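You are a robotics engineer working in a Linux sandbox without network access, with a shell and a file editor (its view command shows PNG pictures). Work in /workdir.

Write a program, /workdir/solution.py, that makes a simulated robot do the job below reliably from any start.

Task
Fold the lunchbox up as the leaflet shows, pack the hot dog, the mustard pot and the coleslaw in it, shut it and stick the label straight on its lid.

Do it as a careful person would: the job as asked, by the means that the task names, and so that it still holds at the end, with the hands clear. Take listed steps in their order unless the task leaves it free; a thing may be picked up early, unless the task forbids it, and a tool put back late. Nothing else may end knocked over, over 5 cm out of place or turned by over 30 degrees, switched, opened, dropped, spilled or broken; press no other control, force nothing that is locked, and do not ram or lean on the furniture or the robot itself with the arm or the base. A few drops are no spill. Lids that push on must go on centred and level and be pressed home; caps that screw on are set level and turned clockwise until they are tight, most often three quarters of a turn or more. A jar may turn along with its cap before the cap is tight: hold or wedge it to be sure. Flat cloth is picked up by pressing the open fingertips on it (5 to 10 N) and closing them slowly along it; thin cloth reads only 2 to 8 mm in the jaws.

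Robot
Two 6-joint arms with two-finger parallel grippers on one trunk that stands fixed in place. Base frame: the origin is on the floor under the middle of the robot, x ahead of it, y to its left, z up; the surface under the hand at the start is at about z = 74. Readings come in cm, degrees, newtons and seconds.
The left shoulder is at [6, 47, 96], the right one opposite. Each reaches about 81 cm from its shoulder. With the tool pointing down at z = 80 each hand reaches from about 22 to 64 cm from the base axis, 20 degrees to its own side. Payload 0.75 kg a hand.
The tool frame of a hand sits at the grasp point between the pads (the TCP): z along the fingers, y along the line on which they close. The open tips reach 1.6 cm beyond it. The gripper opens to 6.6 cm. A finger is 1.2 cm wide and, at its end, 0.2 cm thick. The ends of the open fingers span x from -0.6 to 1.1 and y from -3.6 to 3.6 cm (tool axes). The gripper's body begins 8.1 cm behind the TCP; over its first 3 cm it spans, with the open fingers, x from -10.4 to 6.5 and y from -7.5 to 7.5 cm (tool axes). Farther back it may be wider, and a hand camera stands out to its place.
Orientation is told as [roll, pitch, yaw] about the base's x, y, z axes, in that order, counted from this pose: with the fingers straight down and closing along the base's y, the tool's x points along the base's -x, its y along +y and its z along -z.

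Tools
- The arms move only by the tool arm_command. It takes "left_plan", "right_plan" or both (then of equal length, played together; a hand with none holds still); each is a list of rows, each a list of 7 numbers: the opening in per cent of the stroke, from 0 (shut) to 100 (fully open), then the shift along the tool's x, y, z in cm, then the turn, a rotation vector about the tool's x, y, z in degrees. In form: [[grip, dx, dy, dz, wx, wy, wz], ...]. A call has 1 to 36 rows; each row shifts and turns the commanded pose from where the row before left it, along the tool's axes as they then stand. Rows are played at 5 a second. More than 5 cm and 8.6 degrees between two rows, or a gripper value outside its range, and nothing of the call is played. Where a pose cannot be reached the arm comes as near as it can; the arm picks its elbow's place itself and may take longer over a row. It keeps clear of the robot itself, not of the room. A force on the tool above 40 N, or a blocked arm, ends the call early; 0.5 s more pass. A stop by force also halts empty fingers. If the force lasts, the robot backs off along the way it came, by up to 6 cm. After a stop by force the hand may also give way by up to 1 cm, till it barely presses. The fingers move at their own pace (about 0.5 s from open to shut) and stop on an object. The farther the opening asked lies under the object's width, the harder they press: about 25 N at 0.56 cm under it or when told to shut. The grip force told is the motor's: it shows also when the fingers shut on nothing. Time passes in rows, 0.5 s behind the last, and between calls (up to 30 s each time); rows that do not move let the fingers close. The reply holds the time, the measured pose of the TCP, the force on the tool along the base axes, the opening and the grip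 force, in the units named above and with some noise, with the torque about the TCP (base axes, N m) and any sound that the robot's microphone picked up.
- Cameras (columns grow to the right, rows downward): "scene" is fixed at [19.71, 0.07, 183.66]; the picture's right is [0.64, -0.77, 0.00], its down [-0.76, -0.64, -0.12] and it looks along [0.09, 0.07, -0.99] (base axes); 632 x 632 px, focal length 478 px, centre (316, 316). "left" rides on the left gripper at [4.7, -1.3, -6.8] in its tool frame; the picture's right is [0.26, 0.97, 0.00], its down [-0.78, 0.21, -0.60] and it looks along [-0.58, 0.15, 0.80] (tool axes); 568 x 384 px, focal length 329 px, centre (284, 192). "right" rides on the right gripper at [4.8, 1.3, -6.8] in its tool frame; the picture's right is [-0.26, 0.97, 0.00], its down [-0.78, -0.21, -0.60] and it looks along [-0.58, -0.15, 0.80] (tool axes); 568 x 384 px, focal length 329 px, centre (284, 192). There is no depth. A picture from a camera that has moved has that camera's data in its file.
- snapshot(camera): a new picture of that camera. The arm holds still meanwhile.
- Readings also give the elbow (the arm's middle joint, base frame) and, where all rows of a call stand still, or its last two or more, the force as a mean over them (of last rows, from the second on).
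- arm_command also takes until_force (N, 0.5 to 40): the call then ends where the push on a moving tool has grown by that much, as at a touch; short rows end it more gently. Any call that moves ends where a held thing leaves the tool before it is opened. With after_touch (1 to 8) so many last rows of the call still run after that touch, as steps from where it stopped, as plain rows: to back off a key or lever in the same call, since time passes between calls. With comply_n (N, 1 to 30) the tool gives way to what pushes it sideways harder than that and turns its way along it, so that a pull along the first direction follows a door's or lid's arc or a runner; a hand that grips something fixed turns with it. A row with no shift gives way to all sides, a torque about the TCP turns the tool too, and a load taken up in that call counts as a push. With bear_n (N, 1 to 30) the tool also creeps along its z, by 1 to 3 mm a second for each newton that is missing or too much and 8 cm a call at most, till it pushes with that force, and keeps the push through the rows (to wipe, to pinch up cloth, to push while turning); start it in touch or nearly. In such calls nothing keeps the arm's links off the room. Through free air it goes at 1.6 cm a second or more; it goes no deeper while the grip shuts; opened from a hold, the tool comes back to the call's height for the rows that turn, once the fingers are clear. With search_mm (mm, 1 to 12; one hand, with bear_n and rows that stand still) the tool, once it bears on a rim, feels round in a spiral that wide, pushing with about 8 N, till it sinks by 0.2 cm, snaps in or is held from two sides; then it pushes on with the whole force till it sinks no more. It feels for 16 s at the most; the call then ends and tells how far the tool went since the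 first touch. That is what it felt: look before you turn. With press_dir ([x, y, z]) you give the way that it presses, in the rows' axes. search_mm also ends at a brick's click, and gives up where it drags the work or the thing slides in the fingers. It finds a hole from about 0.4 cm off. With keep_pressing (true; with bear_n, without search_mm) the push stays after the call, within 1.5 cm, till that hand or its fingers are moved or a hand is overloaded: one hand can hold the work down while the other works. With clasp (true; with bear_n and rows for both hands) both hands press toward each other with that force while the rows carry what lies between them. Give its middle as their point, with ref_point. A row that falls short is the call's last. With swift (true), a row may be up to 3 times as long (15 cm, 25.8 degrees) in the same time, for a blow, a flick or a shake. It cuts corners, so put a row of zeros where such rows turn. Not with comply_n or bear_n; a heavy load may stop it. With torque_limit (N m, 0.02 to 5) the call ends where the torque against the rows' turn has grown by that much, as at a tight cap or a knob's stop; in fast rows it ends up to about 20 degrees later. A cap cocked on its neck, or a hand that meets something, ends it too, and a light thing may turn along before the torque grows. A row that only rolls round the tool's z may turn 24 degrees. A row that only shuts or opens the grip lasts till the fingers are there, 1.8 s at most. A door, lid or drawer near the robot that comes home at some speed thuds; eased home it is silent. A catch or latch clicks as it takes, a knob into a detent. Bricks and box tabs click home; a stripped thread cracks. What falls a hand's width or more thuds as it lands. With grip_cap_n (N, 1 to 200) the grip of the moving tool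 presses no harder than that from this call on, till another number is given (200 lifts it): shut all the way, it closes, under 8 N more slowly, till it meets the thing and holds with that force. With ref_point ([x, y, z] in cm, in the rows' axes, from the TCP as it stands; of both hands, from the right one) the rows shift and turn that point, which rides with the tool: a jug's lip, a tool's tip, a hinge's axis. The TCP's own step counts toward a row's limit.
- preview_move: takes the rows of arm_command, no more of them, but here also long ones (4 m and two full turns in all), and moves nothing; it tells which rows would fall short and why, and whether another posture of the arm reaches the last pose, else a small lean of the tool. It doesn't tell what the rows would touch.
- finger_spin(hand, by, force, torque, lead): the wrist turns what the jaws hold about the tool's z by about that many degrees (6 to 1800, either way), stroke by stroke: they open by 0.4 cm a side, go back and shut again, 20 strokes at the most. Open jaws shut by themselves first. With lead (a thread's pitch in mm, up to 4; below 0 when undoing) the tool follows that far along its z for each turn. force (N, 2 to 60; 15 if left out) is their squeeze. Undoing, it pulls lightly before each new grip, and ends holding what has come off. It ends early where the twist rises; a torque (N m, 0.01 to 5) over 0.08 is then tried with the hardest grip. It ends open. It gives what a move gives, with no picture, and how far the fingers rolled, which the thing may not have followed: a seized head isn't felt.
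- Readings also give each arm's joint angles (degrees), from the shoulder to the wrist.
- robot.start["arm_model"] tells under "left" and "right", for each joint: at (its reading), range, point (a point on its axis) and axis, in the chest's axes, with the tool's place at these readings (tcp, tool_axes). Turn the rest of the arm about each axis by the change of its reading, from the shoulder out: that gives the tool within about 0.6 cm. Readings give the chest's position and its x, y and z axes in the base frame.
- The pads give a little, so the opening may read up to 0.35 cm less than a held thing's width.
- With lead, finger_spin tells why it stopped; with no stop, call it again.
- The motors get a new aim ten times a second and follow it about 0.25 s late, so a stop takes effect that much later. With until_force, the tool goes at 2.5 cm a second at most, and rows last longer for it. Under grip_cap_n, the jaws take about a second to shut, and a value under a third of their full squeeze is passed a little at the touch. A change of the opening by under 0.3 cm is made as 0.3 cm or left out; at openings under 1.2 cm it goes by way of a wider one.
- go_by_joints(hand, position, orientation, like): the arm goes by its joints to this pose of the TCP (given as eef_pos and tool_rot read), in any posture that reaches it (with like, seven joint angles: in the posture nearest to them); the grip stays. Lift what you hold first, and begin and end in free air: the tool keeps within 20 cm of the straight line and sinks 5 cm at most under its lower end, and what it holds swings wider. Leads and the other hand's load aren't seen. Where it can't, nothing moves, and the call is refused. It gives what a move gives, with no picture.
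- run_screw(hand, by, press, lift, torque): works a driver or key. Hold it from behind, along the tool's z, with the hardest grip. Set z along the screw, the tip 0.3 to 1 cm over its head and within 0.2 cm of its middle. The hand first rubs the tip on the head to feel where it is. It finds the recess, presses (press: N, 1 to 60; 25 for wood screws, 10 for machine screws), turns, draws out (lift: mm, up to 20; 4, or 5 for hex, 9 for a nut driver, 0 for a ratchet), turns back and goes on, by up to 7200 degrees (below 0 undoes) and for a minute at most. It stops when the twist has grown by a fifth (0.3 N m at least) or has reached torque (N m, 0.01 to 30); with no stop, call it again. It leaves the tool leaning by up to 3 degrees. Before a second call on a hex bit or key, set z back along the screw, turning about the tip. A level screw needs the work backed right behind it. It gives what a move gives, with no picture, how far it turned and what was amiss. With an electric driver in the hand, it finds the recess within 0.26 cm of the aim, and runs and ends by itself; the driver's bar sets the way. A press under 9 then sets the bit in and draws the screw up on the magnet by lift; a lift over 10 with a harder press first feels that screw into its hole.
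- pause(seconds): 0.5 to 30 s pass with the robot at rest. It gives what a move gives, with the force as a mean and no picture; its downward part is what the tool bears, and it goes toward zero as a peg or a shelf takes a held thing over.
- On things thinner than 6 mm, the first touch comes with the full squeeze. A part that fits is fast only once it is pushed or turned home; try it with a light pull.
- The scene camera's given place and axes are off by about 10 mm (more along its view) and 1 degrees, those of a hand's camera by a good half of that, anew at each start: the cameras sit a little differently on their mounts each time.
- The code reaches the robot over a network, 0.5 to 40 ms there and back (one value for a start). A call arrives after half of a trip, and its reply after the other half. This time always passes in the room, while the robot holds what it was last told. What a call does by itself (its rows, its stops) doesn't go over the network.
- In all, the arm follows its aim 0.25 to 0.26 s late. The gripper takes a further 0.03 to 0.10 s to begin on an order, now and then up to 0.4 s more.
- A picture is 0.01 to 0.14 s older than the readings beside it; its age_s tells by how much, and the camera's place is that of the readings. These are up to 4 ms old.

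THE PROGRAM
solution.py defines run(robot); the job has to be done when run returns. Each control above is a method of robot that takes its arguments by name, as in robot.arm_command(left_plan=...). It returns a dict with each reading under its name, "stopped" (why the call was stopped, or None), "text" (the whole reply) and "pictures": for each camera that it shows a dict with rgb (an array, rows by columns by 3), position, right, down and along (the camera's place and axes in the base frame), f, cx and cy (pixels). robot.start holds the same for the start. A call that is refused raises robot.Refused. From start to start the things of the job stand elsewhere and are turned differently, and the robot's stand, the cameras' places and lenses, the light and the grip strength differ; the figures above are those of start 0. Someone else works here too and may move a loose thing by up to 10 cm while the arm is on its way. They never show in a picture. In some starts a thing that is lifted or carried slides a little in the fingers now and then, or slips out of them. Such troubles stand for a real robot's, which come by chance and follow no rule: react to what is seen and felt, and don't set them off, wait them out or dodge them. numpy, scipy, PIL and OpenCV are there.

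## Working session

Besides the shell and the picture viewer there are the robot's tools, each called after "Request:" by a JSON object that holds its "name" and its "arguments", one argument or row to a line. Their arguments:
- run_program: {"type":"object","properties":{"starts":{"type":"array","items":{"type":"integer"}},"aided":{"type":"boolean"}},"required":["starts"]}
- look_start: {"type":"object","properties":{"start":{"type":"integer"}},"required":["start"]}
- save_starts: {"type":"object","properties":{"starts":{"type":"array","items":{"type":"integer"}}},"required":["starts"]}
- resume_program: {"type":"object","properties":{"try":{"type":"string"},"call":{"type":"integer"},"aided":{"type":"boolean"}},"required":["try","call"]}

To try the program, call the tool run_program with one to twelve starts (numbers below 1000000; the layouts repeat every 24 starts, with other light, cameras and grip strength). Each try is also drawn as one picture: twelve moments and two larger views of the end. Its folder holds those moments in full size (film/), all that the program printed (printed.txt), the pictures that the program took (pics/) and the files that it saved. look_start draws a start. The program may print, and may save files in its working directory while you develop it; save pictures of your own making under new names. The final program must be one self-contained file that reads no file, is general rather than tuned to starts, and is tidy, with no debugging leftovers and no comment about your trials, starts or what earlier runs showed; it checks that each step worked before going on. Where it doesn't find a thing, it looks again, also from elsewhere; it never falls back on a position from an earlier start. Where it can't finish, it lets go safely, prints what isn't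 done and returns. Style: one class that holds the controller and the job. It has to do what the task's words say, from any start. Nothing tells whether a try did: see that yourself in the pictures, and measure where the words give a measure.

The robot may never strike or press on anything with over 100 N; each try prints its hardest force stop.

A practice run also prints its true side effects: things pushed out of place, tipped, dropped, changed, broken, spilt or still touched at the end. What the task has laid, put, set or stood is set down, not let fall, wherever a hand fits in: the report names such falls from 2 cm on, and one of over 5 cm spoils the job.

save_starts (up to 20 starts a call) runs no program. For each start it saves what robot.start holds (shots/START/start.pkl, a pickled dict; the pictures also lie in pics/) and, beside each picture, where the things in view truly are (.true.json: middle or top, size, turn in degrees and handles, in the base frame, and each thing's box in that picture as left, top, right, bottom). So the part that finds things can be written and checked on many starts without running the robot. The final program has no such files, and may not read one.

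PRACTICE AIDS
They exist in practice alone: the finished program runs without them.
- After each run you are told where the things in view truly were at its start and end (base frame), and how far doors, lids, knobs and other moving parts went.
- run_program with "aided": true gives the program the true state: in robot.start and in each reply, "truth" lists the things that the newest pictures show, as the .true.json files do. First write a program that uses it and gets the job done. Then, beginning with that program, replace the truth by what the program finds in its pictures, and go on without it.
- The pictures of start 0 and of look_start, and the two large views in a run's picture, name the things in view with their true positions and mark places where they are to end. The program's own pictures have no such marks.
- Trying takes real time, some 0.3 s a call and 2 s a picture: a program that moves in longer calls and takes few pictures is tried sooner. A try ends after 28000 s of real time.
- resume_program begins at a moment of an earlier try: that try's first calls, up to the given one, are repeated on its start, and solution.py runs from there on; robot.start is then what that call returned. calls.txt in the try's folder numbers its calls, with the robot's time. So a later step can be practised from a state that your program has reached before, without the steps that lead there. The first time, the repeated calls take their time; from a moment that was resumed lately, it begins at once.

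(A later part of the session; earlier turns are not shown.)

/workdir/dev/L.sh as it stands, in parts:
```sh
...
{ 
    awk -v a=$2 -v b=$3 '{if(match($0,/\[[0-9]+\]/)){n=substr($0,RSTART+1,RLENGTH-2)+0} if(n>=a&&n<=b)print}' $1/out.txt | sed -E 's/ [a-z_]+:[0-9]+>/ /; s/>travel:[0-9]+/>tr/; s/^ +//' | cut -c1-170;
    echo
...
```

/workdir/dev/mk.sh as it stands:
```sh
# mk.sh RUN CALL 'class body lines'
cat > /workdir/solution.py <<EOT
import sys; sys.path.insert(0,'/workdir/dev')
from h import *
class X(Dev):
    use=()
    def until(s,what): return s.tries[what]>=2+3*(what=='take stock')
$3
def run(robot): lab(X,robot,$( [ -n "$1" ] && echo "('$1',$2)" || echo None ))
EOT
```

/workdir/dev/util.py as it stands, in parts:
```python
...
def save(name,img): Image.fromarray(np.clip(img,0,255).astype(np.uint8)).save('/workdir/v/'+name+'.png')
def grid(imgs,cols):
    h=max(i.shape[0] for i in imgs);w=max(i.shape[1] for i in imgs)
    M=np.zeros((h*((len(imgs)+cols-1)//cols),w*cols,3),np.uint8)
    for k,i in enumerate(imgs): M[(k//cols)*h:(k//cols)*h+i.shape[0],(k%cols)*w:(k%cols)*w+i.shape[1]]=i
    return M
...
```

Request:
{"name": "run_program", "arguments": {
  "starts": [40,43]
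}}

```text
start 40: the program ran to its end; ended at 930 s after 509 calls; force stops 0; side effects: none; picture: runs/123_start40/film.png
truly, at the start (base frame, cm): lunchbox middle [33.1, 5.2, 74.1], turned -57.0 degrees; hot dog middle [34.5, 36.4, 75.8], turned -6.0 degrees; lunchbox inside top [33.4, 5.4, 74.3], turned -57.0 degrees; mustard pot middle [47.0, 40.4, 75.3], turned 85.0 degrees; coleslaw middle [56.0, 36.5, 75.7], turned -40.0 degrees; label middle [35.9, -30.5, 81.5], turned -123.0 degrees; lunchbox right outer wall middle [40.5, -6.1, 74.1], turned to 0.0 degrees (shut 90.0, open 0.0); lunchbox right front ear middle [32.3, -10.7, 74.1], turned to -0.0 degrees (shut 90.0, open 0.0); lunchbox right wall top middle [42.4, -9.0, 74.1], turned to 0.0 degrees (shut 90.0, open 0.0); lunchbox front wall middle [25.1, 0.0, 74.1], turned to 0.0 degrees (shut 90.0, open 0.0); lunchbox right back ear middle [48.0, -0.4, 74.1], turned to 0.0 degrees (shut 90.0, open 0.0); lunchbox right inner wall middle [44.3, -11.9, 74.1], turned to 0.0 degrees (shut 90.0, open 0.0); lunchbox back wall middle [41.1, 10.5, 74.1], turned to -0.0 degrees (shut 90.0, open 0.0); lunchbox left outer wall middle [25.6, 16.5, 74.1], turned to 0.0 degrees (shut 90.0, open 0.0); lunchbox left front ear middle [18.1, 10.7, 74.1], turned to -0.0 degrees (shut 90.0, open 0.0); lunchbox right lid wing middle [55.4, 6.0, 74.1], turned to 0.0 degrees (shut 90.0, open 0.0)
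truly, at the end (base frame, cm): label middle [36.9, 3.8, 80.4], turned -92.0 degrees; label feeder middle [38.0, -31.9, 77.7], turned -123.0 degrees; thumb nut middle [25.0, -54.5, 74.8], turned 180.0 degrees; pink runner stone middle [35.0, -56.0, 74.9], turned -90.0 degrees; thumb nut middle [25.0, -60.5, 74.8], turned 180.0 degrees; crank arm middle [43.1, -60.7, 76.8], turned -90.0 degrees; grey bed stone middle [35.0, -65.0, 74.9], turned -90.0 degrees; mill bridge middle [48.5, -61.5, 76.4], turned -90.0 degrees; parts rest middle [46.5, -61.5, 74.8], turned -90.0 degrees; lunchbox left wall top middle [37.7, 15.5, 80.5], turned to 82.5 degrees (shut 90.0, open 0.0); lunchbox left outer wall middle [37.7, 15.9, 77.3], turned to 89.6 degrees (shut 90.0, open 0.0); lunchbox left inner wall middle [37.7, 15.1, 77.4], turned to 96.8 degrees (shut 90.0, open 0.0); lunchbox left lid wing middle [37.7, 14.6, 77.9], turned to 91.5 degrees (shut 90.0, open 0.0); lunchbox lid middle [37.4, 5.5, 80.2], turned to 91.5 degrees (shut 90.0, open 0.0); lunchbox front wall middle [30.8, 5.8, 77.3], turned to 89.3 degrees (shut 90.0, open 0.0); lunchbox tuck flap middle [31.2, 5.8, 77.2], turned to 88.1 degrees (shut 90.0, open 0.0)
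truly, parts that move: lunchbox right outer wall turns from 90 (shut) to 0 (open) degrees: 0 at the start, 0 to 90.4 on the way, 89.6 at the end; lunchbox right front ear turns from 90 (shut) to 0 (open) degrees: -0 at the start, -30.3 to 145.2 on the way, 89.6 at the end; lunchbox right wall top turns from 90 (shut) to 0 (open) degrees: 0 at the start, 0 to 99.6 on the way, 84 at the end; lunchbox front wall turns from 90 (shut) to 0 (open) degrees: 0 at the start, 0 to 149 on the way, 89.3 at the end; lunchbox right back ear turns from 90 (shut) to 0 (open) degrees: 0 at the start, -40.8 to 149 on the way, 89.6 at the end; lunchbox right inner wall turns from 90 (shut) to 0 (open) degrees: 0 at the start, 0 to 106.4 on the way, 95.3 at the end; lunchbox back wall turns from 90 (shut) to 0 (open) degrees: -0 at the start, -0.1 to 151.1 on the way, 90.7 at the end; lunchbox left outer wall turns from 90 (shut) to 0 (open) degrees: 0 at the start, 0 to 90.4 on the way, 89.6 at the end
While trying to make room: the hot dog is not in the fingers
The lunchbox is packed and labelled.

start 43: the program ran to its end; ended at 878 s after 481 calls; force stops 0; side effects: none; picture: runs/123_start43/film.png
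truly, at the start (base frame, cm): lunchbox middle [28.5, 17.0, 74.1], turned -67.0 degrees; hot dog middle [29.3, 40.2, 76.0], turned 140.0 degrees; lunchbox inside top [28.9, 17.1, 74.3], turned -67.0 degrees; mustard pot middle [60.1, 35.8, 75.3], turned -110.0 degrees; coleslaw middle [50.6, 43.0, 75.7], turned -101.0 degrees; label middle [42.9, -35.5, 81.5], turned -61.0 degrees; lunchbox right front ear middle [24.9, 1.4, 74.1], turned to -0.0 degrees (shut 90.0, open 0.0); lunchbox right wall top middle [35.2, 1.3, 74.1], turned to 0.0 degrees (shut 90.0, open 0.0); lunchbox right outer wall middle [33.8, 4.6, 74.1], turned to 0.0 degrees (shut 90.0, open 0.0); lunchbox right inner wall middle [36.5, -1.8, 74.1], turned to 0.0 degrees (shut 90.0, open 0.0); lunchbox right back ear middle [42.2, 8.8, 74.1], turned to 0.0 degrees (shut 90.0, open 0.0); lunchbox front wall middle [19.8, 13.2, 74.1], turned to 0.0 degrees (shut 90.0, open 0.0); lunchbox back wall middle [37.3, 20.7, 74.1], turned to -0.0 degrees (shut 90.0, open 0.0); lunchbox right lid wing middle [50.6, 13.8, 74.1], turned to 0.0 degrees (shut 90.0, open 0.0); lunchbox left back ear middle [32.1, 32.5, 74.1], turned to -0.0 degrees (shut 90.0, open 0.0); lunchbox left inner wall middle [20.5, 35.7, 74.1], turned to -0.0 degrees (shut 90.0, open 0.0)
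truly, at the end (base frame, cm): lunchbox middle [39.5, 14.7, 74.1], turned -90.0 degrees; hot dog middle [31.0, 46.2, 75.8], turned -179.0 degrees; lunchbox inside top [39.9, 14.7, 74.3], turned -90.0 degrees; mustard pot middle [59.0, 46.6, 75.3], turned -110.0 degrees; coleslaw middle [51.3, 46.4, 75.7], turned -101.0 degrees; label middle [42.9, -35.5, 81.5], turned -61.0 degrees; lunchbox left lid wing middle [46.1, 26.3, 86.8], turned to -3.0 degrees (shut 90.0, open 0.0); thumb nut middle [25.0, -54.5, 74.8], turned 180.0 degrees; pink runner stone middle [35.0, -56.0, 74.9], turned -90.0 degrees; label feeder middle [45.2, -34.2, 77.7], turned -61.0 degrees; lunchbox left wall top middle [39.5, 24.7, 80.5], turned to 82.2 degrees (shut 90.0, open 0.0); lunchbox left outer wall middle [39.5, 25.1, 77.3], turned to 89.6 degrees (shut 90.0, open 0.0); lunchbox left inner wall middle [39.5, 24.4, 77.4], turned to 97.1 degrees (shut 90.0, open 0.0); crank arm middle [43.1, -60.7, 76.8], turned -90.0 degrees; grey bed stone middle [35.0, -65.0, 74.9], turned -90.0 degrees; lunchbox tuck flap middle [46.1, 14.8, 95.7], turned to 0.1 degrees (shut 90.0, open 0.0)
truly, parts that move: lunchbox right front ear turns from 90 (shut) to 0 (open) degrees: -0 at the start, -23 to 139.8 on the way, 15.8 at the end; lunchbox right wall top turns from 90 (shut) to 0 (open) degrees: 0 at the start, 0 to 16 on the way, 9.3 at the end; lunchbox right outer wall turns from 90 (shut) to 0 (open) degrees: 0 at the start, 0 to 8.3 on the way, 2.3 at the end; lunchbox right inner wall turns from 90 (shut) to 0 (open) degrees: 0 at the start, -1.6 to 3.5 on the way, -0.7 at the end; lunchbox right back ear turns from 90 (shut) to 0 (open) degrees: 0 at the start, -41.5 to 144 on the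 way, 77.8 at the end; lunchbox front wall turns from 90 (shut) to 0 (open) degrees: 0 at the start, 0 to 146.2 on the way, 90 at the end; lunchbox back wall turns from 90 (shut) to 0 (open) degrees: -0 at the start, -0.1 to 154.9 on the way, 88.8 at the end; lunchbox right lid wing turns from 90 (shut) to 0 (open) degrees: 0 at the start, -7.7 to 2 on the way, -0.8 at the end
While trying to lock the right side: the box does not look as it should
While trying to take stock: the box does not look as it should
While trying to take stock: the box does not look as it should
While trying to take stock: the box does not look as it should
Not done: lock the right side, pack the hot dog, pack the coleslaw, pack the mustard pot, fold the right wing, fold the left wing, fold the tuck flap, shut the lid, lay the label on the lid, press the label on
```

```bash
cd /workdir/runs/123_start43; ls pics | grep png | tr '\n' ' ' | cut -c1-3000; grep -n pause calls.txt
```

```text
000_left.png 000_right.png 000_scene.png 003_scene.png 005_right.png 008_right.png 010_right.png 012_right.png 015_right.png 017_right.png 021_left.png 024_left.png 026_left.png 028_left.png 031_left.png 033_left.png 035_scene.png 037_right.png 039_left.png 042_left.png 044_left.png 055_left.png 058_left.png 069_left.png 071_left.png 083_left.png 084_right.png 085_scene.png 099_left.png 102_left.png 104_left.png 105_right.png 106_scene.png 119_left.png 122_left.png 123_right.png 124_scene.png 133_left.png 134_scene.png 140_left.png 141_scene.png 147_left.png 148_scene.png 154_left.png 155_scene.png 166_right.png 167_scene.png 178_right.png 179_scene.png 189_left.png 190_right.png 191_scene.png 204_left.png 205_right.png 206_scene.png 212_right.png 213_scene.png 225_right.png 226_scene.png 230_left.png 231_right.png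 232_scene.png 238_left.png 239_scene.png 252_left.png 253_scene.png 255_left.png 256_scene.png 283_left.png 284_scene.png 288_left.png 289_right.png 290_scene.png 296_right.png 297_scene.png 336_right.png 337_scene.png 340_right.png 341_scene.png 380_right.png 381_scene.png 384_right.png 385_scene.png 387_right.png 388_scene.png 427_right.png 428_scene.png 431_right.png 432_scene.png 470_right.png 471_scene.png 474_right.png 475_scene.png 477_right.png 478_scene.png 485_left.png 486_right.png 487_scene.png 489_left.png 490_right.png 491_scene.png 497_left.png 498_right.png 499_scene.png 501_left.png 502_right.png 503_scene.png 509_left.png 510_right.png 511_scene.png 513_left.png 514_right.png 515_scene.png 
150:150 236.3 s pause
173:173 291.7 s pause
```

```bash
cd /workdir/dev; cat > pv.py <<'EOF'
import sys
from util import *
import numpy as np,cv2
r=sys.argv[1];ims=[]
for n in sys.argv[2:]:
    f=glob.glob(f'/workdir/runs/{r}/pics/{int(n):03d}_*.png')[0];im=np.array(Image.open(f).convert('RGB'))
    im=np.ascontiguousarray(cv2.resize(im[120:408,100:526],(568,384)) if 'scene' in f else im[::-1,::-1]);cv2.putText(im,n,(4,24),0,.9,(0,200,0),2);ims.append(im)
M=grid(ims,int(np.ceil(len(ims)**.5)));k=min(1,(.8e6/M.shape[0]/M.shape[1])**.5);save('a',cv2.resize(M,None,fx=k,fy=k,interpolation=cv2.INTER_AREA))
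EOF
python3 pv.py 123_start43 225 289 296 336 340 380 427 470 486; sed -n '297,338p' ../runs/123_start43/calls.txt | awk '{printf "%s:%s%s ",$1,$2,($4=="arm_command"?"":$4)}'
```

```text
297:544.4 298:546.5 299:549.0 300:550.5 301:552.0 302:554.2 303:554.2snapshot 304:554.2snapshot 305:557.8 306:559.0 307:559.0snapshot 308:559.0snapshot 309:560.5 310:563.0 311:565.0 312:567.3 313:572.6 314:574.5 315:575.2 316:579.1 317:581.4 318:582.7 319:585.2 320:587.9 321:591.7 322:592.6 323:594.1 324:595.4 325:598.3 326:601.6 327:605.0 328:605.9 329:606.6 330:608.5 331:610.4 332:612.7 333:614.2 334:616.4 335:618.9 336:620.4 337:622.3 338:624.6 
```

View /workdir/v/a.png

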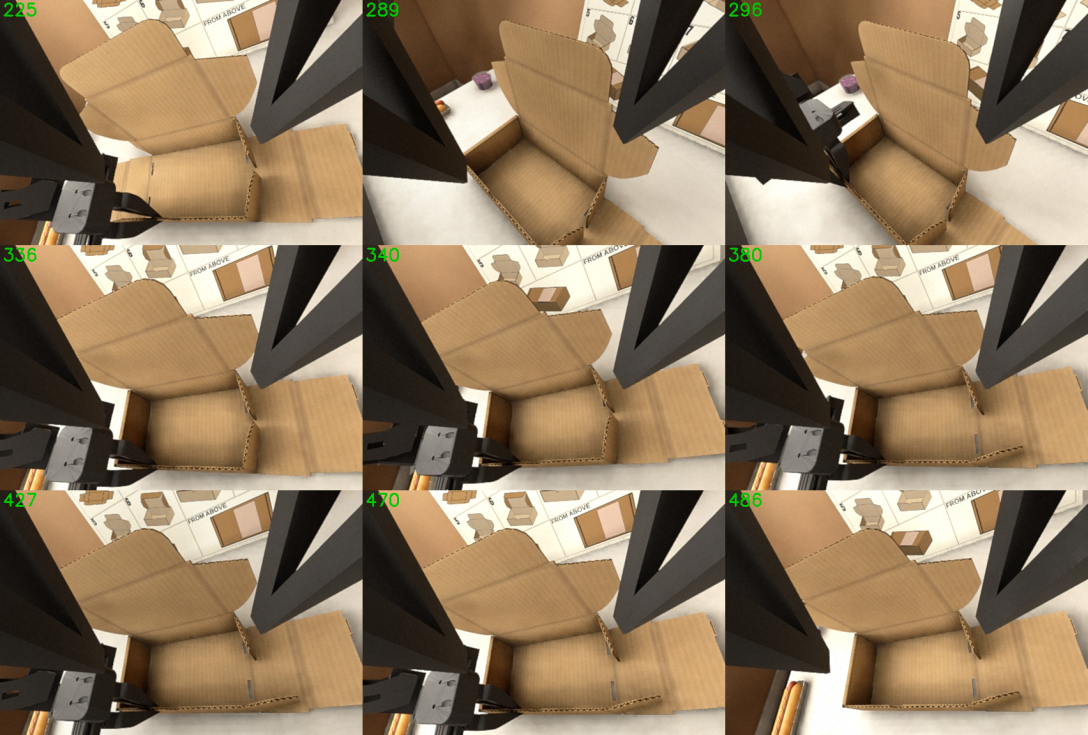

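```bash
cd /workdir/dev; sh mk.sh "" 0 "    def until(s,what): return s.tries['lock the right side']>=1 or s.tries[what]>=3"; cat ../solution.py
```

```text
import sys; sys.path.insert(0,'/workdir/dev')
from h import *
class X(Dev):
    use=()
    def until(s,what): return s.tries[what]>=2+3*(what=='take stock')
    def until(s,what): return s.tries['lock the right side']>=1 or s.tries[what]>=3
def run(robot): lab(X,robot,None)
```

Request:
{"name": "run_program", "arguments": {
  "starts": [43],
  "aided": true
}}

```text
start 43: the program ran to its end; ended at 529 s after 279 calls; force stops 0; side effects: lunch box front is still touched; picture: runs/124_start43/film.png
truly, at the start (base frame, cm): lunchbox middle [28.5, 17.0, 74.1], turned -67.0 degrees; hot dog middle [29.3, 40.2, 76.0], turned 140.0 degrees; lunchbox inside top [28.9, 17.1, 74.3], turned -67.0 degrees; mustard pot middle [60.1, 35.8, 75.3], turned -110.0 degrees; coleslaw middle [50.6, 43.0, 75.7], turned -101.0 degrees; label middle [42.9, -35.5, 81.5], turned -61.0 degrees; lunchbox right front ear middle [24.9, 1.4, 74.1], turned to -0.0 degrees (shut 90.0, open 0.0); lunchbox right wall top middle [35.2, 1.3, 74.1], turned to 0.0 degrees (shut 90.0, open 0.0); lunchbox right outer wall middle [33.8, 4.6, 74.1], turned to 0.0 degrees (shut 90.0, open 0.0); lunchbox right inner wall middle [36.5, -1.8, 74.1], turned to 0.0 degrees (shut 90.0, open 0.0); lunchbox right back ear middle [42.2, 8.8, 74.1], turned to 0.0 degrees (shut 90.0, open 0.0); lunchbox front wall middle [19.8, 13.2, 74.1], turned to 0.0 degrees (shut 90.0, open 0.0); lunchbox back wall middle [37.3, 20.7, 74.1], turned to -0.0 degrees (shut 90.0, open 0.0); lunchbox right lid wing middle [50.6, 13.8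, 74.1], turned to 0.0 degrees (shut 90.0, open 0.0); lunchbox left back ear middle [32.1, 32.5, 74.1], turned to -0.0 degrees (shut 90.0, open 0.0); lunchbox left inner wall middle [20.5, 35.7, 74.1], turned to -0.0 degrees (shut 90.0, open 0.0)
truly, at the end (base frame, cm): lunchbox middle [39.1, 7.7, 74.2], turned -91.0 degrees; hot dog middle [31.0, 46.1, 75.8], turned 180.0 degrees; lunchbox inside top [39.5, 7.7, 74.3], turned -91.0 degrees; mustard pot middle [59.1, 46.4, 75.3], turned -110.0 degrees; coleslaw middle [49.0, 46.2, 75.7], turned -101.0 degrees; label middle [42.9, -35.5, 81.5], turned -61.0 degrees; lunchbox front wall middle [32.7, 7.8, 77.3], turned to 90.1 degrees (shut 90.0, open 0.0); lunchbox left inner wall middle [39.2, 17.3, 77.4], turned to 96.6 degrees (shut 90.0, open 0.0); lunchbox left wall top middle [39.2, 17.7, 80.5], turned to 82.7 degrees (shut 90.0, open 0.0); lunchbox left outer wall middle [39.2, 18.1, 77.3], turned to 89.6 degrees (shut 90.0, open 0.0); lunchbox left back ear middle [42.8, 17.7, 77.2], turned to 89.6 degrees (shut 90.0, open 0.0); lunchbox back wall middle [45.5, 7.6, 77.3], turned to 89.2 degrees (shut 90.0, open 0.0); lunchbox right front ear middle [35.4, -2.3, 77.2], turned to 89.6 degrees (shut 90.0, open 0.0); lunchbox right inner wall middle [39.0, -1.9, 77.4], turned to 96.8 degrees (shut 90.0, open 0.0); lunchbox lid middle [45.6, 7.6, 86.7], turned to 0.2 degrees (shut 90.0, open 0.0); lunchbox right wall top middle [39.0, -2.3, 80.5], turned to 82.5 degrees (shut 90.0, open 0.0)
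truly, parts that move: lunchbox right front ear turns from 90 (shut) to 0 (open) degrees: -0 at the start, -25.1 to 142.8 on the way, 89.6 at the end; lunchbox right wall top turns from 90 (shut) to 0 (open) degrees: 0 at the start, 0 to 99 on the way, 82.5 at the end; lunchbox right outer wall turns from 90 (shut) to 0 (open) degrees: 0 at the start, 0 to 89.9 on the way, 89.6 at the end; lunchbox right inner wall turns from 90 (shut) to 0 (open) degrees: 0 at the start, 0 to 108.4 on the way, 96.8 at the end; lunchbox right back ear turns from 90 (shut) to 0 (open) degrees: 0 at the start, -15.3 to 147.8 on the way, 89.6 at the end; lunchbox front wall turns from 90 (shut) to 0 (open) degrees: 0 at the start, 0 to 147 on the way, 90.1 at the end; lunchbox back wall turns from 90 (shut) to 0 (open) degrees: -0 at the start, -0.1 to 148.9 on the way, 89.2 at the end; lunchbox right lid wing turns from 90 (shut) to 0 (open) degrees: 0 at the start, -8.9 to 2.1 on the way, -0.3 at the end
```

```bash
cd /workdir/runs; ls -d 12[3-9]*; d=$(ls -d 12[4-9]_start43 | tail -1); sed -n '/lock the right side/,$p' $d/out.txt | sed -E 's/ [a-z_]+:[0-9]+>/ /; s/>travel:[0-9]+/>tr/; s/^ +//' | cut -c1-150 | sed -n '1,34p;$p'; grep "^\* fit" $d/out.txt | tail -1
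```

```text
123_start40
123_start43
124_start43
## [238] 449s lock the right side
[239] 452.6 hold_box:1353>shift_box:1372 R(-6.6 -4.0 3.8) e(-2 -1 -2) F(0 2 4) g0.20
[240] 454.8 hold_box:1354>release_box:1378 R(-6.4 -3.7 10.0) e(1 1 0) F(-0 -1 -6) g3.98
[241] 456.8 hold_box:1355>survey:933>tr L(-5.9 12.8 25.9) e(-3 1 -1) F(9 -4 0) g6.59 R(-5.4 -12.5 26.2) e(1 -0 2) F(-1 0 -6) g6.59
* fit[244] q0.36 true(37.9 12.2 0.7) err(0.3 -0.0 -0.4) rW=0
[245] 461.3 hold_box:1358>tr L(-6.5 4.0 9.0) e(-1 0 -0) F(2 -1 5) g4.91
[246] 462.6 hold_box:1359 L(-6.7 4.0 4.0) e(-3 -0 -0) F(1 -1 4) g4.91
[247] 464.1 hold_box:1360>pinch:1046>grip:491 L(-6.7 4.0 3.9) e(-3 0 -1) F(1 -1 7) g0.20
[248] 466.1 hold_box:1362>shift_box:1372 L(-6.6 4.2 3.9) e(-2 2 -1) F(0 -1 5) g0.20
[249] 467.0 hold_box:1363>survey:933>tr R(-5.5 -12.7 25.9) e(0 -2 -1) F(-9 -18 -8) g6.59
* fit[251] q0.41 true(37.5 15.2 0.4) err(0.1 0.1 -0.1) 
[252] 468.5 raise_side:1425 L(-5.9 3.7 7.5) e(1 0 0) F(-1 -1 -9) g0.20
[253] 472.2 raise_side:1426>tr R(-0.9 -23.2 9.2) e(2 -1 -2) F(8 7 -5) g6.59
[254] 474.1 raise_side:1427 R(-1.0 -19.7 3.3) e(1 -1 -1) F(-7 -7 4) g6.59
[255] 476.4 raise_side:1429 L(-6.2 3.9 3.9) e(-2 2 -1) F(-4 3 24) g0.20 R(-1.1 -19.9 4.3) e(-1 -1 -3) F(1 2 2) g6.59
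[256] 481.8 raise_side:1430 R(-0.9 -8.2 13.4) e(1 1 1) F(-6 -10 4) g6.59
[257] 483.7 raise_side:1432 R(-1.0 -20.3 12.4) e(-0 -1 -1) F(8 8 -5) g6.59
[258] 484.4 fold_side:1511 L(-6.2 3.9 3.9) e(-3 2 -1) F(-2 1 24) g0.20
[259] 488.2 square_lid:1442>tr R(6.6 -18.6 15.3) e(-0 1 1) F(-9 -6 3) g6.59
[260] 490.5 square_lid:1443 R(7.4 -10.5 13.3) e(-1 0 1) F(-15 -12 5) g0.20
[261] 491.8 square_lid:1444>pinch:1046>grip:491 R(7.5 -10.5 13.3) e(-1 0 1) F(-13 -12 4) g0.20
[262] 494.3 square_lid:1448 R(7.5 -10.5 13.2) e(2 -0 -0) F(-13 -10 2) g0.20
[263] 496.8 square_lid:1449 R(7.2 -17.3 15.1) e(-1 2 -1) F(12 8 -5) g4.99
[264] 501.0 roll_side:1471>tr R(-0.9 -24.3 5.8) e(1 1 1) F(-7 -4 5) g4.72
[265] 502.1 roll_side:1472 R(-0.9 -19.8 3.7) e(1 1 0) F(-7 -6 5) g4.72
[266] 504.9 roll_side:1473 R(-0.9 -11.9 8.2) e(1 -1 1) F(-7 -11 5) g4.68
[267] 506.2 roll_side:1477 L(-6.1 11.5 4.1) e(-2 5 -2) F(2 0 -8) g0.20
[268] 509.1 roll_side:1478 L(-6.0 3.9 3.9) e(-1 2 -1) F(-3 8 23) g0.20 R(-1.0 -11.9 8.1) e(-0 -1 -0) F(7 6 -8) g4.68
[269] 512.8 roll_side:1481 R(-0.7 -9.5 4.6) e(3 1 -1) F(-3 -4 9) g3.59
[270] 516.7 roll_side:1482 R(-0.5 -8.6 3.1) e(5 2 6) F(-4 -12 5) g3.12
[271] 517.6 press_tabs:1489 R(-0.6 -8.6 1.8) e(4 2 6) F(-5 -12 5) g3.12
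[272] 518.9 press_tabs:1491 R(-0.9 -8.6 1.0) e(1 2 1) F(-2 -8 8) g3.12
[273] 520.8 press_tabs:1492 R(-1.1 -9.8 1.2) e(-1 2 0) F(9 16 -6) g0.90
[274] 522.7 press_tabs:1495 R(-1.2 -9.9 0.1) e(-2 1 -4) F(-4 -8 19) g0.90
## end [279] 529s real 829s
* fit[279] q0.36 true(37.5 7.6 -0.0) err(0.1 0.2 -0.2) B=89 rFE=90 rT=82 rI=97
```

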